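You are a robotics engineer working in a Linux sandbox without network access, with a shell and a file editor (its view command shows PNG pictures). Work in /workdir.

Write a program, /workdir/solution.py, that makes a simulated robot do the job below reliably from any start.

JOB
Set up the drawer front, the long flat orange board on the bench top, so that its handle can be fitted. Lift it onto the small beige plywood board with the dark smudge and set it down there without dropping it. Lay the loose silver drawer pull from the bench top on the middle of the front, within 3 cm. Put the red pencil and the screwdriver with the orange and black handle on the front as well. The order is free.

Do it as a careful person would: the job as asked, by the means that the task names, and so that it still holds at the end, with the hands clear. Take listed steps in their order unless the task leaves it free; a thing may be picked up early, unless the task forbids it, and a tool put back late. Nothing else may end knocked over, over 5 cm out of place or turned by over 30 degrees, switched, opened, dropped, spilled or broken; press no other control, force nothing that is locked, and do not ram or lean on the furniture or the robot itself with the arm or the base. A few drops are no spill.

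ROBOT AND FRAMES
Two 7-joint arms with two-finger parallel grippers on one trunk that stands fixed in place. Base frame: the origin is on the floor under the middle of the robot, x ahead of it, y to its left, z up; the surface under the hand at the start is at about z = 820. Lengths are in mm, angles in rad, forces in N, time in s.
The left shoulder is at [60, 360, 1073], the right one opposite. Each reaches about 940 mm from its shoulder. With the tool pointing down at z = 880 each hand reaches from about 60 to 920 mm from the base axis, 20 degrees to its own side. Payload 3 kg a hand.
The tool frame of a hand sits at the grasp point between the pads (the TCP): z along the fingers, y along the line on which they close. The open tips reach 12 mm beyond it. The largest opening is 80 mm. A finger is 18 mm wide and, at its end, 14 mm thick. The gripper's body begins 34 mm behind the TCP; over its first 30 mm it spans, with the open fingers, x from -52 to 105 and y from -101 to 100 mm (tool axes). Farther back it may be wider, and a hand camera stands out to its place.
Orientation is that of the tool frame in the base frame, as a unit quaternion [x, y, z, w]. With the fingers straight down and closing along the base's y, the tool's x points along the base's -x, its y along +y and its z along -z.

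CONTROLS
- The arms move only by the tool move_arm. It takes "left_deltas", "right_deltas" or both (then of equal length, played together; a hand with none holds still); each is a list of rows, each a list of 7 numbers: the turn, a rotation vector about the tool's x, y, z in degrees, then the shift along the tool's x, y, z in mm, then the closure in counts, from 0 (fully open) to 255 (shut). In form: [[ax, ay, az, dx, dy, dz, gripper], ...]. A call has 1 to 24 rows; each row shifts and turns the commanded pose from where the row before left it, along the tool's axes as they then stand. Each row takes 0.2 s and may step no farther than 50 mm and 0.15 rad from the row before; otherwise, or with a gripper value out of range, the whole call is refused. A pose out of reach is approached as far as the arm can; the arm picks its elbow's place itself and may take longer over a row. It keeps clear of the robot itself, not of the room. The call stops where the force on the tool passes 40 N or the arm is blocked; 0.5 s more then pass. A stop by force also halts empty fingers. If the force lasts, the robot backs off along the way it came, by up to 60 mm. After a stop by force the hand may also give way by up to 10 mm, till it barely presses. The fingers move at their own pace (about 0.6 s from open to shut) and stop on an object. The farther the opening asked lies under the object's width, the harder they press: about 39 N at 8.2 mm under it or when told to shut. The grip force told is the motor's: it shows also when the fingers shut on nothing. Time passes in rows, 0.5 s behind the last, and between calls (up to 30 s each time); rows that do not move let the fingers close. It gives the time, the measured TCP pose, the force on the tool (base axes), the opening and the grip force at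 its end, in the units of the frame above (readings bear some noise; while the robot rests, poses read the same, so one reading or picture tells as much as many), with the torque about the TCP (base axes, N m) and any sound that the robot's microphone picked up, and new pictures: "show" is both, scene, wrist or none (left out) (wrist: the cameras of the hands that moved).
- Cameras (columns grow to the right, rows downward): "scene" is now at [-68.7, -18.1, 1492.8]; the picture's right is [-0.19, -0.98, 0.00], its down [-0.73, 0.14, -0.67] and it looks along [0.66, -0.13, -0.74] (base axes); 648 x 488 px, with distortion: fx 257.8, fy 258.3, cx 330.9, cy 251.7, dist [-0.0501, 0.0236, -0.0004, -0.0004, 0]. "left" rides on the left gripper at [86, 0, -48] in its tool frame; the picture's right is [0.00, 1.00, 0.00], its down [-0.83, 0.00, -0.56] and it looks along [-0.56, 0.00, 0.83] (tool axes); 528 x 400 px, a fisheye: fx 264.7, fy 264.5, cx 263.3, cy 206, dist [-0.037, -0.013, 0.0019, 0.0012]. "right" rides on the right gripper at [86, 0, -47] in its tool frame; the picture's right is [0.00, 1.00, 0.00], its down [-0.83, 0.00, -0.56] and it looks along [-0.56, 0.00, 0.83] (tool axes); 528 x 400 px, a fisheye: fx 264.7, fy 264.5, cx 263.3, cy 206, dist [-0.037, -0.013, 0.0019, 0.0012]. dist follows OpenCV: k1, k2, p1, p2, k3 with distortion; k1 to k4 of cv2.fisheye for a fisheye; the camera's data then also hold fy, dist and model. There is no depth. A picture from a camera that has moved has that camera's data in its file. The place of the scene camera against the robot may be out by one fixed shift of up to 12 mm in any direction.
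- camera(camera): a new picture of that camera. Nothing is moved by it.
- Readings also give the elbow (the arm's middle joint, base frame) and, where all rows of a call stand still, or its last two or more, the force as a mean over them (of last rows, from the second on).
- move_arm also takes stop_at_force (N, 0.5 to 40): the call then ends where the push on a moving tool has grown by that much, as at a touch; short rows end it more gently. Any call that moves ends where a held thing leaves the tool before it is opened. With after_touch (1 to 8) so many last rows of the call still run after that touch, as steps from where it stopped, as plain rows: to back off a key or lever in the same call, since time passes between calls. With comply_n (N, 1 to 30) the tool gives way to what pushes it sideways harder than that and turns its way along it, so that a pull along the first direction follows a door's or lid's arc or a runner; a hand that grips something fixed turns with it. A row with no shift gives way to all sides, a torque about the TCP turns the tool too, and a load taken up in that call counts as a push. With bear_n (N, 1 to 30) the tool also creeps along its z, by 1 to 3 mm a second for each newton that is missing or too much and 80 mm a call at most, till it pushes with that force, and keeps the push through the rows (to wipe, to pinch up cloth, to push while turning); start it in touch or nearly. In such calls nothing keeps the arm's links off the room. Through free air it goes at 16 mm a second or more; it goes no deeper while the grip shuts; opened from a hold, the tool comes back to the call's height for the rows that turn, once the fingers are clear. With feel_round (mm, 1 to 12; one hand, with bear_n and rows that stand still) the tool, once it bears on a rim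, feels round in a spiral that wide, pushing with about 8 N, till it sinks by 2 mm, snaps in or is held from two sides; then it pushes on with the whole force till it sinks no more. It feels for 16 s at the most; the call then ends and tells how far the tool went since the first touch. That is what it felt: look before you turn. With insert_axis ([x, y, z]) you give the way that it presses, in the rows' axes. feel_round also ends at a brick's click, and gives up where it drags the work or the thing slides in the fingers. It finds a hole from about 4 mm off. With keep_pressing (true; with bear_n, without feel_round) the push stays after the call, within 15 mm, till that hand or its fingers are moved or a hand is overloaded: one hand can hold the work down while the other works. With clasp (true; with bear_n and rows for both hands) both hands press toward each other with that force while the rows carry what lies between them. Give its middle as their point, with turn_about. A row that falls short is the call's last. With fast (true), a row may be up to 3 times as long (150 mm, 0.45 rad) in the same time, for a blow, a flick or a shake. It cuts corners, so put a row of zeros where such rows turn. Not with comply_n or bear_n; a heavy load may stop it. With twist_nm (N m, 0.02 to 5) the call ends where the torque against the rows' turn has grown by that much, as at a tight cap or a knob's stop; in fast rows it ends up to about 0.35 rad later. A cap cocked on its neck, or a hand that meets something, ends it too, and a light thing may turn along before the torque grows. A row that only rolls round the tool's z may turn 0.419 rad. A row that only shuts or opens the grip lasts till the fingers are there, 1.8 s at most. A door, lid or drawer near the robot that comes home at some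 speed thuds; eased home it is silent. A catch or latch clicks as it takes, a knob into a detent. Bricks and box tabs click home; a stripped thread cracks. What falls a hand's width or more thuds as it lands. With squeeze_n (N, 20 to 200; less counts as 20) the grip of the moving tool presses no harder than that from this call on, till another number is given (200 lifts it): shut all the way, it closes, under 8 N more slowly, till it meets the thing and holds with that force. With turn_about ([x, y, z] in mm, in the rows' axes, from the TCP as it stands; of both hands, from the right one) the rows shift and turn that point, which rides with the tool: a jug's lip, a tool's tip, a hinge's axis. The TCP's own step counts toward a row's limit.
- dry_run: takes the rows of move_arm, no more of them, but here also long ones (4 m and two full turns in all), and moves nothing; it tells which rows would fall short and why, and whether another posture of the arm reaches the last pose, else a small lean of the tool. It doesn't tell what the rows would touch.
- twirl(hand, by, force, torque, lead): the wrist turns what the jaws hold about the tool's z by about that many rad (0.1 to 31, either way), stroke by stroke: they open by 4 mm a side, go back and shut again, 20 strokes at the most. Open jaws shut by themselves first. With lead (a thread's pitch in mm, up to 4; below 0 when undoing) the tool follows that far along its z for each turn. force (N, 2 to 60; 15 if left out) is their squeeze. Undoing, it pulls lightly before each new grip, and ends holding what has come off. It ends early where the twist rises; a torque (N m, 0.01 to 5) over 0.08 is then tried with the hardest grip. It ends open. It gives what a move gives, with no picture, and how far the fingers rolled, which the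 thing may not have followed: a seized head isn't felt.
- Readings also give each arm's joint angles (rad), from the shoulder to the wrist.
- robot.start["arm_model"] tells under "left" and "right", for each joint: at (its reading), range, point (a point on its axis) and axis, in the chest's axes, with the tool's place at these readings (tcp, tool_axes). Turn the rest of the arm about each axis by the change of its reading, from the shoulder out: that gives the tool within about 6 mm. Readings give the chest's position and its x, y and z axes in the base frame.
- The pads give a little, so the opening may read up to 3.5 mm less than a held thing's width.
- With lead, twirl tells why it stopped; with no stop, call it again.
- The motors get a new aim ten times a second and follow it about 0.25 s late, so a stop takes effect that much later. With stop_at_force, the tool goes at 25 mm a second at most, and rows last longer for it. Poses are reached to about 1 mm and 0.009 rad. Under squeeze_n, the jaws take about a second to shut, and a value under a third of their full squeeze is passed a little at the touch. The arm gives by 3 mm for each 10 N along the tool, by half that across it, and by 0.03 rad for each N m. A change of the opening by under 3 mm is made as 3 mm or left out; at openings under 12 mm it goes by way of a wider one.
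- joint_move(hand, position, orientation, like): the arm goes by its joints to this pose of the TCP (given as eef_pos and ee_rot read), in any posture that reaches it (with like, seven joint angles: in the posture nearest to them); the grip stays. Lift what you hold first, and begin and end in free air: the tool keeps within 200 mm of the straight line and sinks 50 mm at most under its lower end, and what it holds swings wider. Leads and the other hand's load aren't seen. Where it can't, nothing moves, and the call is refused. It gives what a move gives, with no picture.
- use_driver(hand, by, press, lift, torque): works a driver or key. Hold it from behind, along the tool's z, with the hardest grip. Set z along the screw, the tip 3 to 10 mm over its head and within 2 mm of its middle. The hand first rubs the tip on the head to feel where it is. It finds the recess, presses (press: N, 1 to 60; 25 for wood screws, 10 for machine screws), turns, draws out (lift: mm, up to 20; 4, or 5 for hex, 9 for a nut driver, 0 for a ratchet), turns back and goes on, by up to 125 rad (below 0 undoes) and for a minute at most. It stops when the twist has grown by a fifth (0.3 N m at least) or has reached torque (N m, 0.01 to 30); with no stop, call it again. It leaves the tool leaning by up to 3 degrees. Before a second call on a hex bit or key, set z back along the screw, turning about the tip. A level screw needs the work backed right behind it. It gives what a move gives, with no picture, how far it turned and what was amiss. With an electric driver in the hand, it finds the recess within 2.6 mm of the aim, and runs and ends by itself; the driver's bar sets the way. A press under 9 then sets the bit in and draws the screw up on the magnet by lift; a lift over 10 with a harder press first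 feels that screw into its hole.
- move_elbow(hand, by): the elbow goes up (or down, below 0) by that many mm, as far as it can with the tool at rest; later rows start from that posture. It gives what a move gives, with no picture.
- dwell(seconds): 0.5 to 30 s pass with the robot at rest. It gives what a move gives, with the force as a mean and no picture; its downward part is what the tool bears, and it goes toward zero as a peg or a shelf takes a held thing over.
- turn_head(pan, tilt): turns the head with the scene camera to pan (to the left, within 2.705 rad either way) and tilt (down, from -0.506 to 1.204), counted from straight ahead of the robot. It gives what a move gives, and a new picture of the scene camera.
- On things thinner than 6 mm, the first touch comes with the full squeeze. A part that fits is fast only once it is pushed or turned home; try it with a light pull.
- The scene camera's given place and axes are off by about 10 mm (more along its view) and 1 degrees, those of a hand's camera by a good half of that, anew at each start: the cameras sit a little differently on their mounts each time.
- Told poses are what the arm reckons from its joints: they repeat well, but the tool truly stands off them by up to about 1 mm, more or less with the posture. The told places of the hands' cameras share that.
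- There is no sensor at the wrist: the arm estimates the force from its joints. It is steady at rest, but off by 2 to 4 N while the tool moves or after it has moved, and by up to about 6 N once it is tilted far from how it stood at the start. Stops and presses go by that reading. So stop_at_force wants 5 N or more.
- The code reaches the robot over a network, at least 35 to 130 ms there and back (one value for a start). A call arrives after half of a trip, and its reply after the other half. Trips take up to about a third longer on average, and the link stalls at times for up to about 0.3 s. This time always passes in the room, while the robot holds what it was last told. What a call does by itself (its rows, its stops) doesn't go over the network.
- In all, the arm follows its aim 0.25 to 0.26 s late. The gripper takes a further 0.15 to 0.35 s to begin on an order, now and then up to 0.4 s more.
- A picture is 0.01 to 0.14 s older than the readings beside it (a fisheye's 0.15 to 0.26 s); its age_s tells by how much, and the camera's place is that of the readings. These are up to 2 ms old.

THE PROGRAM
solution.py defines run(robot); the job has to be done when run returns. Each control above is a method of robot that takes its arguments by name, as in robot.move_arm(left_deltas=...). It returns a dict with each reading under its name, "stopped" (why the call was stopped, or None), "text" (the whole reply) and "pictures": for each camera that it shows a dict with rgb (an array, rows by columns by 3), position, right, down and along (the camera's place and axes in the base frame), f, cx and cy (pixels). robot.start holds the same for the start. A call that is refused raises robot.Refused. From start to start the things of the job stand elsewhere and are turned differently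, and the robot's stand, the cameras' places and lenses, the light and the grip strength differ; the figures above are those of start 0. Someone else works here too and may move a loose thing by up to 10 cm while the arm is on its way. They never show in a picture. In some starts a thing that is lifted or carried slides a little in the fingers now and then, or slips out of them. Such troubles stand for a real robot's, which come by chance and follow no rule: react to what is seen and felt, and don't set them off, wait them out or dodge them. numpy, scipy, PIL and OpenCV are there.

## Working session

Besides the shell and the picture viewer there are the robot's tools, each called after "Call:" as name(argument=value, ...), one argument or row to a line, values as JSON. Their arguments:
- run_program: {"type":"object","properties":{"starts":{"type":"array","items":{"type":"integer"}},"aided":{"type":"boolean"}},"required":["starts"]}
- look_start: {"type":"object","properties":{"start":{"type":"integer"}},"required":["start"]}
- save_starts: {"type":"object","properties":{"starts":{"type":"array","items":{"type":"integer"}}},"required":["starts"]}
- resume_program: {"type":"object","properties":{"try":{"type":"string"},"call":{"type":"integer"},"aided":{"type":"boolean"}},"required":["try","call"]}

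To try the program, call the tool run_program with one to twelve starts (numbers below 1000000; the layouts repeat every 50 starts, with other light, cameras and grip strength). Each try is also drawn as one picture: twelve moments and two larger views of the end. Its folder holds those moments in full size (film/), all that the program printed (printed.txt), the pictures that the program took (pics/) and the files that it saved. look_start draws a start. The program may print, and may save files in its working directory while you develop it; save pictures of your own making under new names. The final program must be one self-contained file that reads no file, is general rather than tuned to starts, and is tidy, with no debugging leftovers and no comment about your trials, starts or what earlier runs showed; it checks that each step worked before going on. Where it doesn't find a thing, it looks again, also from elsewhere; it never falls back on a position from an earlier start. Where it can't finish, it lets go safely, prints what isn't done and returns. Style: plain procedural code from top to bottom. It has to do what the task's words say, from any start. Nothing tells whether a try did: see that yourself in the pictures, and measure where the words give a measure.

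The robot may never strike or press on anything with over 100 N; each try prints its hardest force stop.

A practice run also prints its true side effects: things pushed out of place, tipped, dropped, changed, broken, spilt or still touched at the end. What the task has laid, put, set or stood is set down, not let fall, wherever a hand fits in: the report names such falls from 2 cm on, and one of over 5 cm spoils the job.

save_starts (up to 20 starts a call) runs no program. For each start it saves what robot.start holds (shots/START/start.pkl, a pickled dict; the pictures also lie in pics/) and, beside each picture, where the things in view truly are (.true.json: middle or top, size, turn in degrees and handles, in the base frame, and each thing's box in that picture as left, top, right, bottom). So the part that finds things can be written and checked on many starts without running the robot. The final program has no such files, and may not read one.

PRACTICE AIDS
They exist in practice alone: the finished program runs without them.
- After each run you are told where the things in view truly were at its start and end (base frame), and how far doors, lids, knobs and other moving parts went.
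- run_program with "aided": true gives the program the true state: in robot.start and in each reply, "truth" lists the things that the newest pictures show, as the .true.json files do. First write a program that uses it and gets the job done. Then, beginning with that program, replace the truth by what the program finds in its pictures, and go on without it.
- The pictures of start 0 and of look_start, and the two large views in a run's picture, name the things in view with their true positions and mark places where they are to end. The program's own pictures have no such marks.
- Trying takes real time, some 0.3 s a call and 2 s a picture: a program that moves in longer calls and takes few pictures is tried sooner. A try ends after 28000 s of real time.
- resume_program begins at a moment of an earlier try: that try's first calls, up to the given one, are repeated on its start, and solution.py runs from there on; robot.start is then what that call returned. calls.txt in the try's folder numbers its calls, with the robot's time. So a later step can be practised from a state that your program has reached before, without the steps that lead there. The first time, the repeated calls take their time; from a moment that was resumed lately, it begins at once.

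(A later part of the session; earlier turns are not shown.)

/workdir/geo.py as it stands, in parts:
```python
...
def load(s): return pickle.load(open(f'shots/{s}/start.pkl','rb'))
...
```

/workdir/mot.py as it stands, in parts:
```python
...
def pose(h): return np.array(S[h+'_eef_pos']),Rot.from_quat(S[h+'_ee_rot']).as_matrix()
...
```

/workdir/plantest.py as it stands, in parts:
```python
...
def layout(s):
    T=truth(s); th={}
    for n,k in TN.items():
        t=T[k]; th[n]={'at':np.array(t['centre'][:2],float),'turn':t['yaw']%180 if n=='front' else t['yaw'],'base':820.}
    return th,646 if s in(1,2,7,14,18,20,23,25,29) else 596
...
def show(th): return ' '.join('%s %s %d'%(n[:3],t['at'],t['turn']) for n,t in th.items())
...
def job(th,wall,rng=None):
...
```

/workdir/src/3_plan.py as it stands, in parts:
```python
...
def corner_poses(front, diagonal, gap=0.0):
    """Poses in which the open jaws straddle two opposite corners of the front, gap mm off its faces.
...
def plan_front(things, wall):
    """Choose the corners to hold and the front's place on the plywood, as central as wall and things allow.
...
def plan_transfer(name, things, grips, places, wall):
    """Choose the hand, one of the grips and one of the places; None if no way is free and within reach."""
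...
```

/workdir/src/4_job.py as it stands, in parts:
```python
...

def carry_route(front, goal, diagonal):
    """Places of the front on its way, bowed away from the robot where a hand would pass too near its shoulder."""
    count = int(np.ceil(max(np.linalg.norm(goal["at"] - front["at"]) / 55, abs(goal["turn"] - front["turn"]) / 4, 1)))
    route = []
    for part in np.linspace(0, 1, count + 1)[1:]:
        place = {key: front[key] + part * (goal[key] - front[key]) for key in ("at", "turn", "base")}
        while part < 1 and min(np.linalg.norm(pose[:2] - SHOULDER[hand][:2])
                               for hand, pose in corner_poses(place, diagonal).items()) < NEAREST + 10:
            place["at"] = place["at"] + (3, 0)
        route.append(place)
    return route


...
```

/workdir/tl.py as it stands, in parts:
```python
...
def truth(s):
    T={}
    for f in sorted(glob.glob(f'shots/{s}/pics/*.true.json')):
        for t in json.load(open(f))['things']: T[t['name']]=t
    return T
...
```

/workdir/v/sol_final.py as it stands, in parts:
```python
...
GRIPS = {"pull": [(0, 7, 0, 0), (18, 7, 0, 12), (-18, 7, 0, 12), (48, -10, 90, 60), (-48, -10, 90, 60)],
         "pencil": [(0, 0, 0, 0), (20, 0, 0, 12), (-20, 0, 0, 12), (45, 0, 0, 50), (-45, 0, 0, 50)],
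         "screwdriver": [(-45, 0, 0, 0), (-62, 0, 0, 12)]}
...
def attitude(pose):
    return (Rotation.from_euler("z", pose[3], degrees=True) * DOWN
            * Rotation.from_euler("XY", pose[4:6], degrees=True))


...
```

Call:
run_program(
  starts=[30,31,32,33,34,35,36,37,38,39],
)

```text
start 30: the program ran to its end; ended at 279 s after 139 calls; force stops 0; side effects: none; picture: runs/032_start30/film.png
truly, at the start (base frame, mm): taped drawer front middle [470.0, -330.0, 831.0], turned -90.0 degrees; plywood board middle [501.0, 186.0, 829.0], turned 83.0 degrees; drawer pull middle [695.0, 30.0, 825.0], turned -90.0 degrees; pencil middle [690.0, 259.0, 824.0], turned -5.0 degrees; cross screwdriver middle [727.0, 351.0, 835.0], turned -178.0 degrees; drill chuck middle [1058.0, -222.0, 1021.0], turned to 0.0 degrees (shut 0.0, open 360.0)
truly, at the end (base frame, mm): taped drawer front middle [503.0, 182.0, 849.0], turned -90.0 degrees; plywood board middle [502.0, 186.0, 829.0], turned 83.0 degrees; drawer pull middle [505.0, 183.0, 866.0], turned -89.0 degrees; pencil middle [504.0, 7.0, 865.0], turned -90.0 degrees; cross screwdriver middle [503.0, 358.0, 876.0], turned 91.0 degrees; drill chuck middle [1058.0, -222.0, 1021.0], turned to 0.0 degrees (shut 0.0, open 360.0); screw tub middle [1110.0, 330.0, 865.0], turned -90.0 degrees
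truly, parts that move: drill chuck turns from 0 (shut) to 360 (open) degrees: 0 at the start, 0 to 0 on the way, 0 at the end; first runner screw slides from 0 (shut) to 12 (open) mm: 0 at the start, 0 to 0 on the way, 0 at the end; second runner screw slides from 0 (shut) to 12 (open) mm: 0 at the start, 0 to 0 on the way, 0 at the end; third runner screw slides from 0 (shut) to 12 (open) mm: 0 at the start, 0 to 0 on the way, 0 at the end
The front is on the plywood with all three things on it.

start 31: the program ran to its end; ended at 280 s after 142 calls; force stops 0; side effects: none; picture: runs/032_start31/film.png
truly, at the start (base frame, mm): taped drawer front middle [451.0, -356.0, 831.0], turned -88.0 degrees; plywood board middle [430.0, 150.0, 829.0], turned -90.0 degrees; drawer pull middle [600.0, -194.0, 825.0], turned -90.0 degrees; pencil middle [638.0, 205.0, 824.0], turned -45.0 degrees; cross screwdriver middle [734.0, 387.0, 835.0], turned 96.0 degrees; first runner screw middle [695.0, -490.0, 847.0], slid to 0.0 (shut 0.0, open 12.0)
truly, at the end (base frame, mm): taped drawer front middle [429.0, 148.0, 849.0], turned -91.0 degrees; drawer pull middle [431.0, 148.0, 866.0], turned -90.0 degrees; pencil middle [430.0, -28.0, 865.0], turned -90.0 degrees; cross screwdriver middle [432.0, 326.0, 876.0], turned 91.0 degrees; drill chuck middle [1008.0, -222.0, 1021.0], turned to 0.0 degrees (shut 0.0, open 360.0); screw tub middle [1060.0, 330.0, 865.0], turned -90.0 degrees; drill trigger middle [1079.0, -228.0, 970.0], slid to -0.0 (shut 0.0, open 8.0); drill battery release button middle [1047.0, -226.0, 845.0], turned to -0.0 degrees (shut 0.0, open 12.0); cordless drill middle [1102.0, -230.0, 958.0], turned 175.0 degrees
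truly, parts that move: first runner screw slides from 0 (shut) to 12 (open) mm: 0 at the start, 0 to 0 on the way, 0 at the end; drill chuck turns from 0 (shut) to 360 (open) degrees: 0 at the start, 0 to 0 on the way, 0 at the end; drill battery release button turns from 0 (shut) to 12 (open) degrees: -0 at the start, -0 to -0 on the way, -0 at the end; drill trigger slides from 0 (shut) to 8 (open) mm: -0 at the start, -0 to -0 on the way, -0 at the end; second runner screw slides from 0 (shut) to 12 (open) mm: 0 at the start, 0 to 0 on the way, 0 at the end; direction switch slides from 0 (shut) to 8 (open) mm: 0 at the start, 0 to 0 on the way, 0 at the end
The front is on the plywood with all three things on it.

start 32: the program ran to its end; ended at 274 s after 140 calls; force stops 0; side effects: none; picture: runs/032_start32/film.png
truly, at the start (base frame, mm): taped drawer front middle [420.0, -280.0, 831.0], turned -90.0 degrees; plywood board middle [482.0, 221.0, 829.0], turned 105.0 degrees; drawer pull middle [614.0, 88.0, 825.0], turned -90.0 degrees; pencil middle [634.0, 259.0, 824.0], turned -110.0 degrees; cross screwdriver middle [758.0, 452.0, 835.0], turned -43.0 degrees
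truly, at the end (base frame, mm): taped drawer front middle [484.0, 218.0, 849.0], turned -94.0 degrees; plywood board middle [482.0, 221.0, 829.0], turned 105.0 degrees; drawer pull middle [486.0, 221.0, 866.0], turned -93.0 degrees; pencil middle [475.0, 46.0, 865.0], turned -93.0 degrees; cross screwdriver middle [493.0, 393.0, 876.0], turned 56.0 degrees; drill chuck middle [1008.0, -172.0, 1021.0], turned to 0.0 degrees (shut 0.0, open 360.0); drill trigger middle [1079.0, -178.0, 970.0], slid to -0.0 (shut 0.0, open 8.0); screw tub middle [1060.0, 380.0, 865.0], turned -90.0 degrees; first runner screw middle [695.0, -440.0, 847.0], slid to 0.0 (shut 0.0, open 12.0); drill battery release button middle [1047.0, -176.0, 845.0], turned to -0.0 degrees (shut 0.0, open 12.0); cordless drill middle [1102.0, -180.0, 958.0], turned 175.0 degrees
truly, parts that move: drill chuck turns from 0 (shut) to 360 (open) degrees: 0 at the start, 0 to 0 on the way, 0 at the end; first runner screw slides from 0 (shut) to 12 (open) mm: 0 at the start, 0 to 0 on the way, 0 at the end; second runner screw slides from 0 (shut) to 12 (open) mm: 0 at the start, 0 to 0 on the way, 0 at the end; drill battery release button turns from 0 (shut) to 12 (open) degrees: -0 at the start, -0 to -0 on the way, -0 at the end; drill trigger slides from 0 (shut) to 8 (open) mm: -0 at the start, -0 to -0 on the way, -0 at the end; first nail slides from 0 (shut) to 14 (open) mm: 0 at the start, 0 to 0 on the way, 0 at the end; third runner screw slides from 0 (shut) to 12 (open) mm: 0 at the start, 0 to 0 on the way, 0 at the end
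The front is on the plywood with all three things on it.

start 33: the program ran to its end; ended at 268 s after 137 calls; force stops 0; side effects: none; picture: runs/032_start33/film.png
truly, at the start (base frame, mm): taped drawer front middle [470.0, -330.0, 831.0], turned -90.0 degrees; plywood board middle [480.0, 150.0, 829.0], turned -90.0 degrees; drawer pull middle [653.0, -152.0, 825.0], turned -90.0 degrees; pencil middle [683.0, 90.0, 824.0], turned 168.0 degrees; cross screwdriver middle [784.0, 281.0, 835.0], turned -25.0 degrees
truly, at the end (base frame, mm): taped drawer front middle [480.0, 150.0, 849.0], turned -90.0 degrees; drawer pull middle [480.0, 154.0, 866.0], turned -89.0 degrees; pencil middle [480.0, -33.0, 865.0], turned 90.0 degrees; cross screwdriver middle [476.0, 325.0, 876.0], turned 59.0 degrees; drill chuck middle [1058.0, -222.0, 1021.0], turned to 0.0 degrees (shut 0.0, open 360.0); screw tub middle [1110.0, 330.0, 865.0], turned -90.0 degrees
truly, parts that move: drill chuck turns from 0 (shut) to 360 (open) degrees: 0 at the start, 0 to 0 on the way, 0 at the end; first runner screw slides from 0 (shut) to 12 (open) mm: 0 at the start, 0 to 0 on the way, 0 at the end; second runner screw slides from 0 (shut) to 12 (open) mm: 0 at the start, 0 to 0 on the way, 0 at the end; third runner screw slides from 0 (shut) to 12 (open) mm: 0 at the start, 0 to 0 on the way, 0 at the end; drill battery release button turns from 0 (shut) to 12 (open) degrees: -0 at the start, -0 to -0 on the way, -0 at the end
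The front is on the plywood with all three things on it.

start 34: the program ran to its end; ended at 268 s after 139 calls; force stops 0; side effects: none; picture: runs/032_start34/film.png
truly, at the start (base frame, mm): taped drawer front middle [503.0, -319.0, 831.0], turned 88.0 degrees; plywood board middle [524.0, 122.0, 829.0], turned 167.0 degrees; drawer pull middle [726.0, 25.0, 825.0], turned -90.0 degrees; pencil middle [700.0, 200.0, 824.0], turned -90.0 degrees; cross screwdriver middle [777.0, 380.0, 835.0], turned 16.0 degrees; drill chuck middle [1058.0, -222.0, 1021.0], turned to 0.0 degrees (shut 0.0, open 360.0)
truly, at the end (base frame, mm): taped drawer front middle [528.0, 122.0, 849.0], turned 91.0 degrees; plywood board middle [525.0, 122.0, 829.0], turned 167.0 degrees; drawer pull middle [531.0, 125.0, 866.0], turned -89.0 degrees; pencil middle [533.0, -51.0, 865.0], turned -90.0 degrees; cross screwdriver middle [524.0, 295.0, 876.0], turned 60.0 degrees; drill chuck middle [1058.0, -222.0, 1021.0], turned to 0.0 degrees (shut 0.0, open 360.0); screw tub middle [1110.0, 330.0, 865.0], turned -90.0 degrees
truly, parts that move: drill chuck turns from 0 (shut) to 360 (open) degrees: 0 at the start, 0 to 0 on the way, 0 at the end; first runner screw slides from 0 (shut) to 12 (open) mm: 0 at the start, 0 to 0 on the way, 0 at the end; second runner screw slides from 0 (shut) to 12 (open) mm: 0 at the start, 0 to 0 on the way, 0 at the end; third runner screw slides from 0 (shut) to 12 (open) mm: 0 at the start, 0 to 0 on the way, 0 at the end; spare battery release button turns from 0 (shut) to 12 (open) degrees: -0 at the start, -0 to -0 on the way, -0 at the end; drill battery release button turns from 0 (shut) to 12 (open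) degrees: -0 at the start, -0 to -0 on the way, -0 at the end
The front is on the plywood with all three things on it.

start 35: the program ran to its end; ended at 282 s after 144 calls; force stops 0; side effects: none; picture: runs/032_start35/film.png
truly, at the start (base frame, mm): taped drawer front middle [470.0, -330.0, 831.0], turned -90.0 degrees; plywood board middle [503.0, 261.0, 829.0], turned -171.0 degrees; drawer pull middle [730.0, -49.0, 825.0], turned -90.0 degrees; pencil middle [692.0, 151.0, 824.0], turned -104.0 degrees; cross screwdriver middle [820.0, 366.0, 835.0], turned -42.0 degrees; drill chuck middle [1058.0, -222.0, 1021.0], turned to 0.0 degrees (shut 0.0, open 360.0); first runner screw middle [745.0, -490.0, 847.0], slid to 0.0 (shut 0.0, open 12.0)
truly, at the end (base frame, mm): taped drawer front middle [502.0, 260.0, 849.0], turned -114.0 degrees; plywood board middle [504.0, 260.0, 829.0], turned -171.0 degrees; drawer pull middle [508.0, 263.0, 866.0], turned -114.0 degrees; pencil middle [435.0, 101.0, 865.0], turned -114.0 degrees; cross screwdriver middle [572.0, 420.0, 876.0], turned 35.0 degrees; drill chuck middle [1058.0, -222.0, 1021.0], turned to 0.0 degrees (shut 0.0, open 360.0); screw tub middle [1110.0, 330.0, 865.0], turned -90.0 degrees
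truly, parts that move: drill chuck turns from 0 (shut) to 360 (open) degrees: 0 at the start, 0 to 0 on the way, 0 at the end; first runner screw slides from 0 (shut) to 12 (open) mm: 0 at the start, 0 to 0 on the way, 0 at the end; second runner screw slides from 0 (shut) to 12 (open) mm: 0 at the start, 0 to 0 on the way, 0 at the end; third runner screw slides from 0 (shut) to 12 (open) mm: 0 at the start, 0 to 0 on the way, 0 at the end; drill battery release button turns from 0 (shut) to 12 (open) degrees: -0 at the start, -0 to -0 on the way, -0 at the end; drill trigger slides from 0 (shut) to 8 (open) mm: -0 at the start, -0 to -0 on the way, -0 at the end; spare battery release button turns from 0 (shut) to 12 (open) degrees: -0 at the start, -0 to -0 on the way, -0 at the end
The front is on the plywood with all three things on it.

start 36: the program ran to its end; ended at 309 s after 152 calls; force stops 0; side effects: none; picture: runs/032_start36/film.png
truly, at the start (base frame, mm): taped drawer front middle [470.0, -330.0, 831.0], turned -90.0 degrees; plywood board middle [522.0, 181.0, 829.0], turned -89.0 degrees; drawer pull middle [714.0, -219.0, 825.0], turned -90.0 degrees; pencil middle [695.0, 252.0, 824.0], turned 51.0 degrees; cross screwdriver middle [740.0, 406.0, 835.0], turned 153.0 degrees
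truly, at the end (base frame, mm): taped drawer front middle [520.0, 177.0, 849.0], turned -90.0 degrees; drawer pull middle [519.0, 176.0, 866.0], turned -89.0 degrees; pencil middle [516.0, 52.0, 865.0], turned 45.0 degrees; cross screwdriver middle [523.0, 358.0, 876.0], turned 91.0 degrees; drill chuck middle [1058.0, -222.0, 1021.0], turned to 0.0 degrees (shut 0.0, open 360.0); screw tub middle [1110.0, 330.0, 865.0], turned -90.0 degrees
truly, parts that move: drill chuck turns from 0 (shut) to 360 (open) degrees: 0 at the start, 0 to 0 on the way, 0 at the end; first runner screw slides from 0 (shut) to 12 (open) mm: 0 at the start, 0 to 0 on the way, 0 at the end; second runner screw slides from 0 (shut) to 12 (open) mm: 0 at the start, 0 to 0 on the way, 0 at the end; drill battery release button turns from 0 (shut) to 12 (open) degrees: -0 at the start, -0 to -0 on the way, -0 at the end; drill trigger slides from 0 (shut) to 8 (open) mm: -0 at the start, -0 to -0 on the way, -0 at the end; direction switch slides from 0 (shut) to 8 (open) mm: 0 at the start, 0 to 0 on the way, 0 at the end
The pencil is not where it was seen; looking again.
The front is on the plywood with all three things on it.

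start 37: the program ran to its end; ended at 83 s after 42 calls; force stops 0; side effects: none; picture: runs/032_start37/film.png
truly, at the start (base frame, mm): taped drawer front middle [270.0, -330.0, 831.0], turned -90.0 degrees; plywood board middle [325.0, 261.0, 829.0], turned 58.0 degrees; drawer pull middle [437.0, -102.0, 825.0], turned -90.0 degrees; pencil middle [520.0, 208.0, 824.0], turned -58.0 degrees; cross screwdriver middle [600.0, 264.0, 835.0], turned 89.0 degrees; drill chuck middle [858.0, -222.0, 1021.0], turned to 0.0 degrees (shut 0.0, open 360.0); drill trigger middle [929.0, -228.0, 970.0], slid to -0.0 (shut 0.0, open 8.0); direction switch middle [954.0, -227.0, 986.0], slid to 0.0 (shut 0.0, open 8.0); cordless drill middle [952.0, -230.0, 958.0], turned 175.0 degrees; drill battery release button middle [897.0, -226.0, 845.0], turned to -0.0 degrees (shut 0.0, open 12.0); first runner screw middle [545.0, -490.0, 847.0], slid to 0.0 (shut 0.0, open 12.0); screw tub middle [910.0, 330.0, 865.0], turned -90.0 degrees; drill battery middle [950.0, -230.0, 843.0], turned 175.0 degrees; spare battery release button middle [970.0, -44.0, 885.0], turned to -0.0 degrees (shut 0.0, open 12.0)
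truly, at the end (base frame, mm): taped drawer front middle [270.0, -330.0, 831.0], turned -90.0 degrees; plywood board middle [325.0, 261.0, 829.0], turned 58.0 degrees; drawer pull middle [437.0, -102.0, 825.0], turned -90.0 degrees; pencil middle [520.0, 208.0, 824.0], turned -58.0 degrees; cross screwdriver middle [600.0, 264.0, 835.0], turned 89.0 degrees; drill chuck middle [858.0, -222.0, 1021.0], turned to 0.0 degrees (shut 0.0, open 360.0); drill trigger middle [929.0, -228.0, 970.0], slid to -0.0 (shut 0.0, open 8.0); screw tub middle [910.0, 330.0, 865.0], turned -90.0 degrees; drill battery release button middle [897.0, -226.0, 845.0], turned to -0.0 degrees (shut 0.0, open 12.0); direction switch middle [954.0, -227.0, 986.0], slid to 0.0 (shut 0.0, open 8.0); cordless drill middle [952.0, -230.0, 958.0], turned 175.0 degrees; drill battery middle [950.0, -230.0, 843.0], turned 175.0 degrees; first nail middle [710.0, -480.0, 854.0], slid to 0.0 (shut 0.0, open 14.0); spare battery release button middle [970.0, -44.0, 885.0], turned to -0.0 degrees (shut 0.0, open 12.0); spare battery middle [970.0, 10.0, 888.0], turned -90.0 degrees; battery charger middle [970.0, 10.0, 842.0], turned -90.0 degrees
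truly, parts that move: drill chuck turns from 0 (shut) to 360 (open) degrees: 0 at the start, 0 to 0 on the way, 0 at the end; drill trigger slides from 0 (shut) to 8 (open) mm: -0 at the start, -0 to -0 on the way, -0 at the end; direction switch slides from 0 (shut) to 8 (open) mm: 0 at the start, 0 to 0 on the way, 0 at the end; drill battery release button turns from 0 (shut) to 12 (open) degrees: -0 at the start, -0 to -0 on the way, -0 at the end; first runner screw slides from 0 (shut) to 12 (open) mm: 0 at the start, 0 to 0 on the way, 0 at the end; spare battery release button turns from 0 (shut) to 12 (open) degrees: -0 at the start, -0 to -0 on the way, -0 at the end; first nail slides from 0 (shut) to 14 (open) mm: 0 at the start, 0 to 0 on the way, 0 at the end; second nail slides from 0 (shut) to 14 (open) mm: 0 at the start, 0 to 0 on the way, 0 at the end
What is left is not seen, can't be reached safely, or has failed too often.
Not done: front, pull, pencil, screwdriver.

start 38: the program ran to its end; ended at 296 s after 145 calls; force stops 0; side effects: none; picture: runs/032_start38/film.png
truly, at the start (base frame, mm): taped drawer front middle [370.0, -330.0, 831.0], turned -90.0 degrees; plywood board middle [447.0, 236.0, 829.0], turned 79.0 degrees; drawer pull middle [577.0, 2.0, 825.0], turned -90.0 degrees; pencil middle [601.0, 155.0, 824.0], turned 63.0 degrees; cross screwdriver middle [695.0, 304.0, 835.0], turned 91.0 degrees
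truly, at the end (base frame, mm): taped drawer front middle [450.0, 195.0, 849.0], turned -94.0 degrees; plywood board middle [447.0, 236.0, 829.0], turned 79.0 degrees; drawer pull middle [455.0, 197.0, 866.0], turned -93.0 degrees; pencil middle [442.0, 9.0, 865.0], turned 87.0 degrees; cross screwdriver middle [462.0, 372.0, 876.0], turned 87.0 degrees; drill chuck middle [958.0, -222.0, 1021.0], turned to 0.0 degrees (shut 0.0, open 360.0); screw tub middle [1010.0, 330.0, 865.0], turned -90.0 degrees; drill trigger middle [1029.0, -228.0, 970.0], slid to -0.0 (shut 0.0, open 8.0); direction switch middle [1054.0, -226.0, 986.0], slid to 0.0 (shut 0.0, open 8.0); drill battery release button middle [997.0, -225.0, 845.0], turned to -0.0 degrees (shut 0.0, open 12.0); cordless drill middle [1052.0, -230.0, 958.0], turned 175.0 degrees; spare battery release button middle [1070.0, -43.0, 885.0], turned to -0.0 degrees (shut 0.0, open 12.0); spare battery middle [1070.0, 10.0, 888.0], turned -90.0 degrees; drill battery middle [1050.0, -230.0, 843.0], turned 175.0 degrees; battery charger middle [1070.0, 10.0, 842.0], turned -90.0 degrees
truly, parts that move: drill chuck turns from 0 (shut) to 360 (open) degrees: 0 at the start, 0 to 0 on the way, 0 at the end; first runner screw slides from 0 (shut) to 12 (open) mm: 0 at the start, 0 to 0 on the way, 0 at the end; drill trigger slides from 0 (shut) to 8 (open) mm: -0 at the start, -0 to -0 on the way, -0 at the end; direction switch slides from 0 (shut) to 8 (open) mm: 0 at the start, 0 to 0 on the way, 0 at the end; drill battery release button turns from 0 (shut) to 12 (open) degrees: -0 at the start, -0 to -0 on the way, -0 at the end; second runner screw slides from 0 (shut) to 12 (open) mm: 0 at the start, 0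 to 0 on the way, 0 at the end; spare battery release button turns from 0 (shut) to 12 (open) degrees: -0 at the start, -0 to -0 on the way, -0 at the end; third nail slides from 0 (shut) to 14 (open) mm: 0 at the start, 0 to 0 on the way, 0 at the end
The front is on the plywood with all three things on it.

start 39: the program ran to its end; ended at 285 s after 140 calls; force stops 0; side effects: none; picture: runs/032_start39/film.png
truly, at the start (base frame, mm): taped drawer front middle [582.0, -345.0, 831.0], turned -94.0 degrees; plywood board middle [547.0, 254.0, 829.0], turned -94.0 degrees; drawer pull middle [846.0, -122.0, 825.0], turned -90.0 degrees; pencil middle [754.0, 157.0, 824.0], turned 148.0 degrees; cross screwdriver middle [799.0, 379.0, 835.0], turned 115.0 degrees; first runner screw middle [795.0, -490.0, 847.0], slid to 0.0 (shut 0.0, open 12.0)
truly, at the end (base frame, mm): taped drawer front middle [544.0, 253.0, 849.0], turned -110.0 degrees; plywood board middle [547.0, 253.0, 829.0], turned -95.0 degrees; drawer pull middle [547.0, 252.0, 866.0], turned -114.0 degrees; pencil middle [483.0, 80.0, 865.0], turned 70.0 degrees; cross screwdriver middle [605.0, 423.0, 876.0], turned 72.0 degrees
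truly, parts that move: first runner screw slides from 0 (shut) to 12 (open) mm: 0 at the start, 0 to 0 on the way, 0 at the end; drill chuck turns from 0 (shut) to 360 (open) degrees: 0 at the start, 0 to 0 on the way, 0 at the end; second runner screw slides from 0 (shut) to 12 (open) mm: 0 at the start, 0 to 0 on the way, 0 at the end; third runner screw slides from 0 (shut) to 12 (open) mm: 0 at the start, 0 to 0 on the way, 0 at the end; drill battery release button turns from 0 (shut) to 12 (open) degrees: -0 at the start, -0 to -0 on the way, -0 at the end; drill trigger slides from 0 (shut) to 8 (open) mm: -0 at the start, -0 to -0 on the way, -0 at the end; first nail slides from 0 (shut) to 14 (open) mm: 0 at the start, 0 to 0 on the way, 0 at the end; spare battery release button turns from 0 (shut) to 12 (open) degrees: -0 at the start, -0 to -0 on the way, -0 at the end
The front is on the plywood with all three things on it.
```

```bash
cd /workdir && cp solution.py v/solution_v1_9of10.py && cp -r src v/src_v1; cat runs/032_start37/calls.txt | cut -c1-150 | head -50; ls runs/032_start37/pics | head -60
```

```text
1 1.6 s move_arm
2 1.6 s camera
3 1.7 s camera
4 4.3 s move_arm
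5 4.3 s camera
6 4.4 s camera
7 8.4 s move_arm
8 8.5 s camera
9 8.5 s camera
10 10.7 s move_arm
11 10.8 s camera
12 10.9 s camera
13 17.5 s move_arm
14 17.5 s camera
15 17.6 s camera
16 20.2 s move_arm
17 20.2 s camera
18 20.3 s camera
19 26.6 s move_arm
20 26.7 s camera
21 26.8 s camera
22 35.1 s move_arm
23 35.2 s camera
24 35.3 s camera
25 45.1 s move_arm
26 45.1 s camera
27 45.2 s camera
28 55.9 s move_arm
29 55.9 s camera
30 56.0 s camera
31 58.7 s move_arm
32 58.8 s camera
33 58.8 s camera
34 64.4 s move_arm
35 64.4 s camera
36 64.5 s camera
37 73.3 s move_arm
38 73.3 s camera
39 73.4 s camera
40 82.7 s move_arm
41 82.8 s camera
42 82.9 s camera
000_left.json
000_left.png
000_right.json
000_right.png
000_scene.json
000_scene.png
002_left.json
002_left.png
003_right.json
003_right.png
005_left.json
005_left.png
006_right.json
006_right.png
009_left.json
009_left.png
010_right.json
010_right.png
012_left.json
012_left.png
013_right.json
013_right.png
016_left.json
016_left.png
017_right.json
017_right.png
019_left.json
019_left.png
020_right.json
020_right.png
023_left.json
023_left.png
024_right.json
024_right.png
027_left.json
027_left.png
028_right.json
028_right.png
031_left.json
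031_left.png
032_right.json
032_right.png
035_left.json
035_left.png
036_right.json
036_right.png
038_left.json
038_left.png
039_right.json
039_right.png
042_left.json
042_left.png
043_right.json
043_right.png
046_left.json
046_left.png
047_right.json
047_right.png
050_left.json
050_left.png
```

View /workdir/runs/032_start37/film.png

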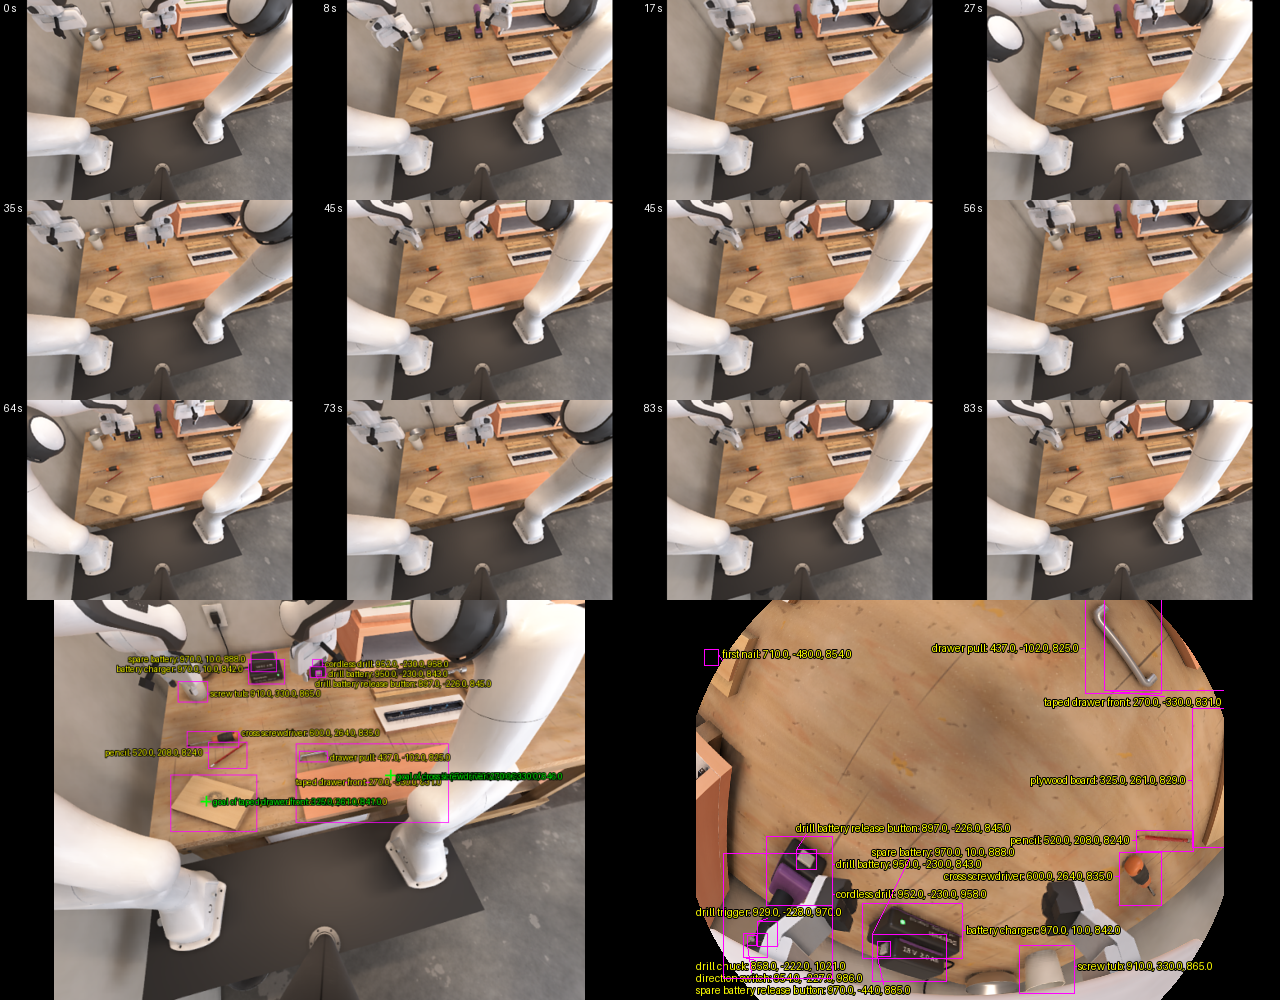

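Call:
save_starts(
  starts=[30,31,32,33,34,35,36,37,38,39],
)

```text
shots/30: start.pkl, pics/000_scene.true.json, pics/000_right.true.json, pics/000_left.true.json
shots/31: start.pkl, pics/000_scene.true.json, pics/000_right.true.json, pics/000_left.true.json
shots/32: start.pkl, pics/000_scene.true.json, pics/000_right.true.json, pics/000_left.true.json
shots/33: start.pkl, pics/000_scene.true.json, pics/000_right.true.json, pics/000_left.true.json
shots/34: start.pkl, pics/000_scene.true.json, pics/000_right.true.json, pics/000_left.true.json
shots/35: start.pkl, pics/000_scene.true.json, pics/000_right.true.json, pics/000_left.true.json
shots/36: start.pkl, pics/000_scene.true.json, pics/000_right.true.json, pics/000_left.true.json
shots/37: start.pkl, pics/000_scene.true.json, pics/000_right.true.json, pics/000_left.true.json
shots/38: start.pkl, pics/000_scene.true.json, pics/000_right.true.json, pics/000_left.true.json
shots/39: start.pkl, pics/000_scene.true.json, pics/000_right.true.json, pics/000_left.true.json
```

```bash
cd /workdir && sed -n 40,80p plantest.py; cat tl.py | head -20; python3 - <<'EOF'
from tl import truth
for s in range(40):
    T=truth(s); c=T.get('drill chuck') or T.get('screw tub')
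    print(s,'chuck' if 'drill chuck' in T else 'tub',c and c['centre'][:2],T['taped drawer front']['centre'][:2],T['plywood board']['centre'][:2] if 'plywood board' in T else None)
EOF
```

```text
    while left:
        for n in left:
            q=plan_transfer(n,th,places_on_front(n,th),wall)
            if q: out.append(apply(n,th,q)); left.remove(n); break
        else: return out+['FAIL %s'%left]
    return out
if __name__=='__main__':
  mode=sys.argv[1]; bad=0; N=int(sys.argv[2])
  for k in range(N):
    th,wall=layout(k%30); rng=np.random.default_rng(k); t=time.time()
    if 'j' in mode: jitter(th,wall,rng)
    o=job(th,wall,rng if 'm' in mode else None); f='FAIL' in o[-1]; bad+=f
    if f or 'v' in mode: print(k,wall,'%.1fs'%(time.time()-t),' | '.join(o),show(th) if f else '',flush=True)
  print('bad',bad,N)
import json,glob,pickle,sys
def truth(s):
    T={}
    for f in sorted(glob.glob(f'shots/{s}/pics/*.true.json')):
        for t in json.load(open(f))['things']: T[t['name']]=t
    return T
if __name__=='__main__':
  for s in range(30):
    T=truth(s)
    d=pickle.load(open(f'shots/{s}/start.pkl','rb'))
    print(s,d['left_eef_pos'],d['right_eef_pos'],d['chest position'],d['head pan, tilt'],d['left_ee_rot'])
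    for n,t in T.items(): print('    ',{k:v for k,v in t.items() if k not in ('box','tilt')}.values())
0 tub None [520.0, -330.0] [556.0, 193.0]
1 tub None [520.0, -280.0] [534.0, 190.0]
2 tub None [473.0, -362.0] [487.0, 135.0]
3 tub None [470.0, -330.0] [492.0, 136.0]
4 tub None [517.0, -312.0] [505.0, 258.0]
5 tub None [520.0, -330.0] [591.0, 170.0]
6 tub None [554.0, -352.0] [530.0, 150.0]
7 chuck [1008.0, -172.0] [420.0, -280.0] [498.0, 246.0]
8 tub None [561.0, -316.0] [558.0, 162.0]
9 tub None [520.0, -330.0] [560.0, 182.0]
10 tub None [522.0, -344.0] [502.0, 113.0]
11 tub None [470.0, -330.0] [545.0, 127.0]
12 tub None [523.0, -415.0] [530.0, 108.0]
13 tub None [520.0, -330.0] [561.0, 255.0]
14 tub None [420.0, -280.0] [437.0, 208.0]
15 tub None [517.0, -356.0] [510.0, 105.0]
16 chuck [1008.0, -222.0] [420.0, -330.0] [482.0, 111.0]
17 tub None [470.0, -330.0] [532.0, 124.0]
18 tub None [450.0, -331.0] [424.0, 233.0]
19 chuck [1058.0, -222.0] [497.0, -329.0] [482.0, 163.0]
20 chuck [1058.0, -172.0] [466.0, -333.0] [469.0, 192.0]
21 tub None [520.0, -330.0] [543.0, 161.0]
22 tub None [514.0, -377.0] [496.0, 207.0]
23 chuck [1108.0, -172.0] [520.0, -280.0] [547.0, 284.0]
24 tub None [470.0, -330.0] [524.0, 222.0]
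25 chuck [1008.0, -172.0] [420.0, -280.0] [459.0, 186.0]
26 tub None [470.0, -330.0] [480.0, 150.0]
27 chuck [1058.0, -222.0] [470.0, -330.0] [495.0, 227.0]
28 tub None [509.0, -319.0] [525.0, 220.0]
29 tub None [470.0, -280.0] [478.0, 219.0]
30 chuck [1058.0, -222.0] [470.0, -330.0] [501.0, 186.0]
31 tub None [451.0, -356.0] [430.0, 150.0]
32 tub None [420.0, -280.0] [482.0, 221.0]
33 tub None [470.0, -330.0] [480.0, 150.0]
34 chuck [1058.0, -222.0] [503.0, -319.0] [524.0, 122.0]
35 chuck [1058.0, -222.0] [470.0, -330.0] [503.0, 261.0]
36 tub None [470.0, -330.0] [522.0, 181.0]
37 chuck [858.0, -222.0] [270.0, -330.0] [325.0, 261.0]
38 tub None [370.0, -330.0] [447.0, 236.0]
39 tub None [582.0, -345.0] [547.0, 254.0]
```

```bash
cd /workdir && cat > t_near.py <<'EOF'
import sys,re
src=open('plantest.py').read().split("if __name__")[0].replace("plan_transfer(n,th,places","plan_transfer(n,th,GRIPS[n],places").replace("25,29)","25,29,32)")
exec(src)
def shifted(k,fx):
    th,wall=layout(k); d=50*round((fx-th['front']['at'][0])/50)
    for t in th.values(): t['at'][0]+=d
    return th,wall
if __name__=='__main__':
    th,wall=layout(37); p=plan_front(th,wall); print(p)
    if p:
        print(corner_poses(th['front'],p[0],7))
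        for pl in carry_route(th['front'],p[1],p[0]) if 'carry_route' in globals() else []: print(pl['at'],corner_poses(pl,p[0]))
    print(job(th,wall))
    for fx in (370,320,270):
        bad=[]
        for k in range(40):
            th,wall=shifted(k,fx); s=show(th); o=job(th,wall)
            if 'FAIL' in o[-1]: bad.append(k); print('  ',fx,k,o[-1],s[:60])
        print(fx,len(bad))
EOF
time python3 t_near.py
```

```text
None
['FAIL front']
   370 10 FAIL ['screwdriver'] fro [ 372. -344.] 91 ply [352. 113.] 22 pul [ 560. -110.] -9
   370 12 FAIL ['screwdriver'] fro [ 373. -415.] 94 ply [380. 108.] -110 pul [539. -56.] -9
   370 15 FAIL ['screwdriver'] fro [ 367. -356.] 88 ply [360. 105.] -122 pul [ 621. -155.] 
   370 31 FAIL ['screwdriver'] fro [ 351. -356.] 92 ply [330. 150.] -90 pul [ 500. -194.] -
   370 35 FAIL front fro [ 370. -330.] 90 ply [403. 261.] -171 pul [630. -49.] -9
370 5
   320 4 FAIL front fro [ 317. -312.] 92 ply [305. 258.] 57 pul [490. -78.] -90 
   320 6 FAIL front fro [ 304. -352.] 84 ply [280. 150.] -90 pul [501. -92.] -90
   320 10 FAIL front fro [ 322. -344.] 91 ply [302. 113.] 22 pul [ 510. -110.] -9
   320 12 FAIL ['screwdriver'] fro [ 323. -415.] 94 ply [330. 108.] -110 pul [489. -56.] -9
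   320 13 FAIL front fro [ 320. -330.] 90 ply [361. 255.] -146 pul [514. -84.] -9
   320 15 FAIL front fro [ 317. -356.] 88 ply [310. 105.] -122 pul [ 571. -155.] 
   320 18 FAIL front fro [ 300. -331.] 82 ply [274. 233.] 78 pul [509. 117.] -90 
   320 19 FAIL front fro [ 297. -329.] 89 ply [282. 163.] 113 pul [495. -90.] -90
   320 22 FAIL ['screwdriver'] fro [ 314. -377.] 97 ply [296. 207.] -96 pul [472.  30.] -90
   320 31 FAIL front fro [ 301. -356.] 92 ply [280. 150.] -90 pul [ 450. -194.] -
   320 35 FAIL front fro [ 320. -330.] 90 ply [353. 261.] -171 pul [580. -49.] -9
   320 39 FAIL front fro [ 332. -345.] 86 ply [297. 254.] -94 pul [ 596. -122.] -
320 12
   270 1 FAIL front fro [ 270. -280.] 90 ply [284. 190.] -110 pul [449. -36.] -9
   270 2 FAIL front fro [ 273. -362.] 86 ply [287. 135.] -90 pul [399.  56.] -90
   270 3 FAIL front fro [ 270. -330.] 90 ply [292. 136.] 80 pul [ 454. -112.] -9
   270 4 FAIL front fro [ 267. -312.] 92 ply [255. 258.] 57 pul [440. -78.] -90 
   270 6 FAIL front fro [ 254. -352.] 84 ply [230. 150.] -90 pul [451. -92.] -90
   270 8 FAIL front fro [ 261. -316.] 93 ply [258. 162.] 86 pul [ 394. -210.] -9
   270 10 FAIL front fro [ 272. -344.] 91 ply [252. 113.] 22 pul [ 460. -110.] -9
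   270 12 FAIL front fro [ 273. -415.] 94 ply [280. 108.] -110 pul [439. -56.] -9
   270 13 FAIL front fro [ 270. -330.] 90 ply [311. 255.] -146 pul [464. -84.] -9
   270 14 FAIL front fro [ 270. -280.] 90 ply [287. 208.] -71 pul [447. -95.] -90
   270 15 FAIL front fro [ 267. -356.] 88 ply [260. 105.] -122 pul [ 521. -155.] 
   270 18 FAIL front fro [ 250. -331.] 82 ply [224. 233.] 78 pul [459. 117.] -90 
   270 19 FAIL front fro [ 247. -329.] 89 ply [232. 163.] 113 pul [445. -90.] -90
   270 20 FAIL front fro [ 266. -333.] 90 ply [269. 192.] -100 pul [ 526. -191.] 
   270 21 FAIL front fro [ 270. -330.] 90 ply [293. 161.] 5 pul [ 492. -115.] -90
   270 23 FAIL front fro [ 270. -280.] 90 ply [297. 284.] -105 pul [469. 143.] -9
   270 26 FAIL front fro [ 270. -330.] 90 ply [280. 150.] -90 pul [453.  32.] -90
   270 28 FAIL front fro [ 259. -319.] 86 ply [275. 220.] 93 pul [ 452. -126.] -9
   270 29 FAIL front fro [ 270. -280.] 90 ply [278. 219.] 87 pul [445.  62.] -90 
   270 31 FAIL front fro [ 251. -356.] 92 ply [230. 150.] -90 pul [ 400. -194.] -
   270 33 FAIL front fro [ 270. -330.] 90 ply [280. 150.] -90 pul [ 453. -152.] -
   270 34 FAIL front fro [ 253. -319.] 88 ply [274. 122.] 167 pul [476.  25.] -90
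   270 35 FAIL front fro [ 270. -330.] 90 ply [303. 261.] -171 pul [530. -49.] -9
   270 37 FAIL front fro [ 270. -330.] 90 ply [325. 261.] 58 pul [ 437. -102.] -9
   270 39 FAIL front fro [ 282. -345.] 86 ply [247. 254.] -94 pul [ 546. -122.] -
270 25
real	0m34.867s
user	0m34.936s
sys	0m0.072s
```

```bash
cd /workdir && cat > kin.py <<'EOF'
import pickle,numpy as np,sys
from scipy.spatial.transform import Rotation as R
from scipy.optimize import least_squares
sys.path.insert(0,'v'); import sol_final as S
st=pickle.load(open('shots/37/start.pkl','rb')); M=st['arm_model']; C=np.array(st['chest position'])
def joints(h): return M[h]['joints'] if 'joints' in M[h] else M[h]
def fk(h,q):
    p=np.array(M[h]['tcp'],float); A=np.array(M[h]['tool_axes'],float).T
    for j,a in list(zip(joints(h),q))[::-1]:
        r=R.from_rotvec(np.array(j['axis'])*(a-j['at'])).as_matrix(); p=r@(p-j['point'])+j['point']; A=r@A
    return p+C,A
def ik(h,pose,q3=0.0,q0=None):
    T=S.attitude(np.array(pose,float)).as_matrix()
    def f(q):
        p,A=fk(h,q); return np.r_[p-pose[:3],200*R.from_matrix(A.T@T).as_rotvec(),100*(q[2]-q3)]
    return least_squares(f,np.array(st[h+'_joint angles']) if q0 is None else q0).x
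if __name__=='__main__':
    np.set_printoptions(precision=2,suppress=True,linewidth=200)
    for j in joints('left'): print(j)
    for z in (835,875,935,1025):
        for r in (380,335,310,280,250,220):
            print(z,r,[ik('left',np.array([60+r,360,z,0,0,p]))[[3,5]].round(2).tolist() for p in (0,5,10,15)])
EOF
python3 kin.py
```

```text
at
range
point
axis
slides
tcp
tool_axesTraceback (most recent call last):
  File "/workdir/kin.py", line 22, in <module>
    print(z,r,[ik('left',np.array([60+r,360,z,0,0,p]))[[3,5]].round(2).tolist() for p in (0,5,10,15)])
               ~~^^^^^^^^^^^^^^^^^^^^^^^^^^^^^^^^^^^^^
  File "/workdir/kin.py", line 16, in ik
    return least_squares(f,np.array(st[h+'_joint angles']) if q0 is None else q0).x
           ~~~~~~~~~~~~~^^^^^^^^^^^^^^^^^^^^^^^^^^^^^^^^^^^^^^^^^^^^^^^^^^^^^^^^^
    return func(*args, **kwargs)
    vector_fun = VectorFunction(
        fun_wrapped,
    ...<6 lines>...
        workers=workers
    )
    self._update_fun()
    ~~~~~~~~~~~~~~~~^^
    self.f = self.fun_wrapped(xp_copy(self.x))
             ~~~~~~~~~~~~~~~~^^^^^^^^^^^^^^^^^
    return np.atleast_1d(self.fun(x))
                         ~~~~~~~~^^^
    return self.f(x, *self.args, **self.kwargs)
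           ~~~~~~^^^^^^^^^^^^^^^^^^^^^^^^^^^^^^
  File "/workdir/kin.py", line 15, in f
    p,A=fk(h,q); return np.r_[p-pose[:3],200*R.from_matrix(A.T@T).as_rotvec(),100*(q[2]-q3)]
        ~~^^^^^
  File "/workdir/kin.py", line 10, in fk
    r=R.from_rotvec(np.array(j['axis'])*(a-j['at'])).as_matrix(); p=r@(p-j['point'])+j['point']; A=r@A
                             ~^^^^^^^^
TypeError: string indices must be integers, not 'str'
```

```bash
cd /workdir && sed -i "s/^def joints(h).*/def joints(h): return [{k:M[h][k][i] for k in ('at','range','point','axis')} for i in range(7)]/" kin.py && python3 kin.py
```

```text
{'at': 0.02199, 'range': [-2.86234, 2.86234], 'point': [60.0, 360.0, 0.0], 'axis': [0.0, 0.0, -1.0]}
{'at': -0.08936, 'range': [-1.72788, 1.72788], 'point': [60.0, 360.0, 0.0], 'axis': [0.0221, 0.9998, 0.0]}
{'at': 0.05463, 'range': [-2.86234, 2.86234], 'point': [31.8, 360.6, 314.7], 'axis': [0.0892, -0.002, -0.996]}
{'at': 2.03523, 'range': [0.10472, 3.03687], 'point': [113.7, 354.3, 322.1], 'axis': [0.0764, 0.9971, 0.0049]}
{'at': 0.00401, 'range': [-2.86234, 2.86234], 'point': [500.1, 325.0, 258.1], 'axis': [-0.9278, 0.0693, 0.3665]}
{'at': 1.19747, 'range': [-0.57596, 3.12414], 'point': [500.1, 325.0, 258.1], 'axis': [0.0749, 0.9972, 0.0011]}
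{'at': 0.0747, 'range': [-3.64774, 2.07694], 'point': [587.7, 318.6, 150.9], 'axis': [0.0018, -0.0012, 1.0]}
835 380 [[2.79, 0.3], [2.73, 0.43], [2.67, 0.55], [2.61, 0.67]]
835 335 [[2.93, 0.26], [2.87, 0.39], [2.81, 0.51], [2.75, 0.63]]
835 310 [[3.0, 0.24], [2.95, 0.37], [2.89, 0.49], [2.83, 0.61]]
835 280 [[3.09, 0.22], [3.04, 0.35], [2.98, 0.47], [2.92, 0.58]]
835 250 [[3.18, 0.22], [3.13, 0.34], [3.07, 0.46], [3.02, 0.57]]
835 220 [[3.28, 0.23], [3.22, 0.35], [3.17, 0.46], [3.11, 0.57]]
875 380 [[2.79, 0.44], [2.73, 0.56], [2.67, 0.68], [2.61, 0.79]]
875 335 [[2.93, 0.42], [2.87, 0.54], [2.81, 0.65], [2.75, 0.76]]
875 310 [[3.01, 0.42], [2.95, 0.53], [2.89, 0.64], [2.83, 0.75]]
875 280 [[3.1, 0.43], [3.04, 0.54], [2.98, 0.65], [2.92, 0.75]]
875 250 [[3.19, 0.46], [3.13, 0.56], [3.07, 0.66], [3.01, 0.75]]
875 220 [[3.29, 0.53], [3.23, 0.62], [3.17, 0.7], [3.11, 0.78]]
935 380 [[2.77, 0.64], [2.71, 0.75], [2.64, 0.86], [2.58, 0.96]]
935 335 [[2.9, 0.66], [2.84, 0.76], [2.78, 0.86], [2.72, 0.96]]
935 310 [[2.98, 0.68], [2.92, 0.78], [2.85, 0.87], [2.79, 0.96]]
935 280 [[3.06, 0.72], [3.0, 0.81], [2.94, 0.9], [2.88, 0.98]]
935 250 [[3.15, 0.8], [3.09, 0.87], [3.03, 0.94], [2.97, 1.01]]
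935 220 [[3.23, 0.91], [3.17, 0.96], [3.11, 1.01], [3.05, 1.06]]
1025 380 [[2.66, 0.94], [2.6, 1.04], [2.54, 1.13], [2.48, 1.23]]
1025 335 [[2.79, 0.98], [2.73, 1.07], [2.67, 1.16], [2.61, 1.24]]
1025 310 [[2.85, 1.02], [2.79, 1.1], [2.73, 1.18], [2.68, 1.26]]
1025 280 [[2.92, 1.08], [2.87, 1.15], [2.81, 1.22], [2.75, 1.29]]
1025 250 [[2.99, 1.15], [2.94, 1.21], [2.88, 1.27], [2.83, 1.33]]
1025 220 [[3.05, 1.26], [3.0, 1.3], [2.95, 1.35], [2.9, 1.4]]
```

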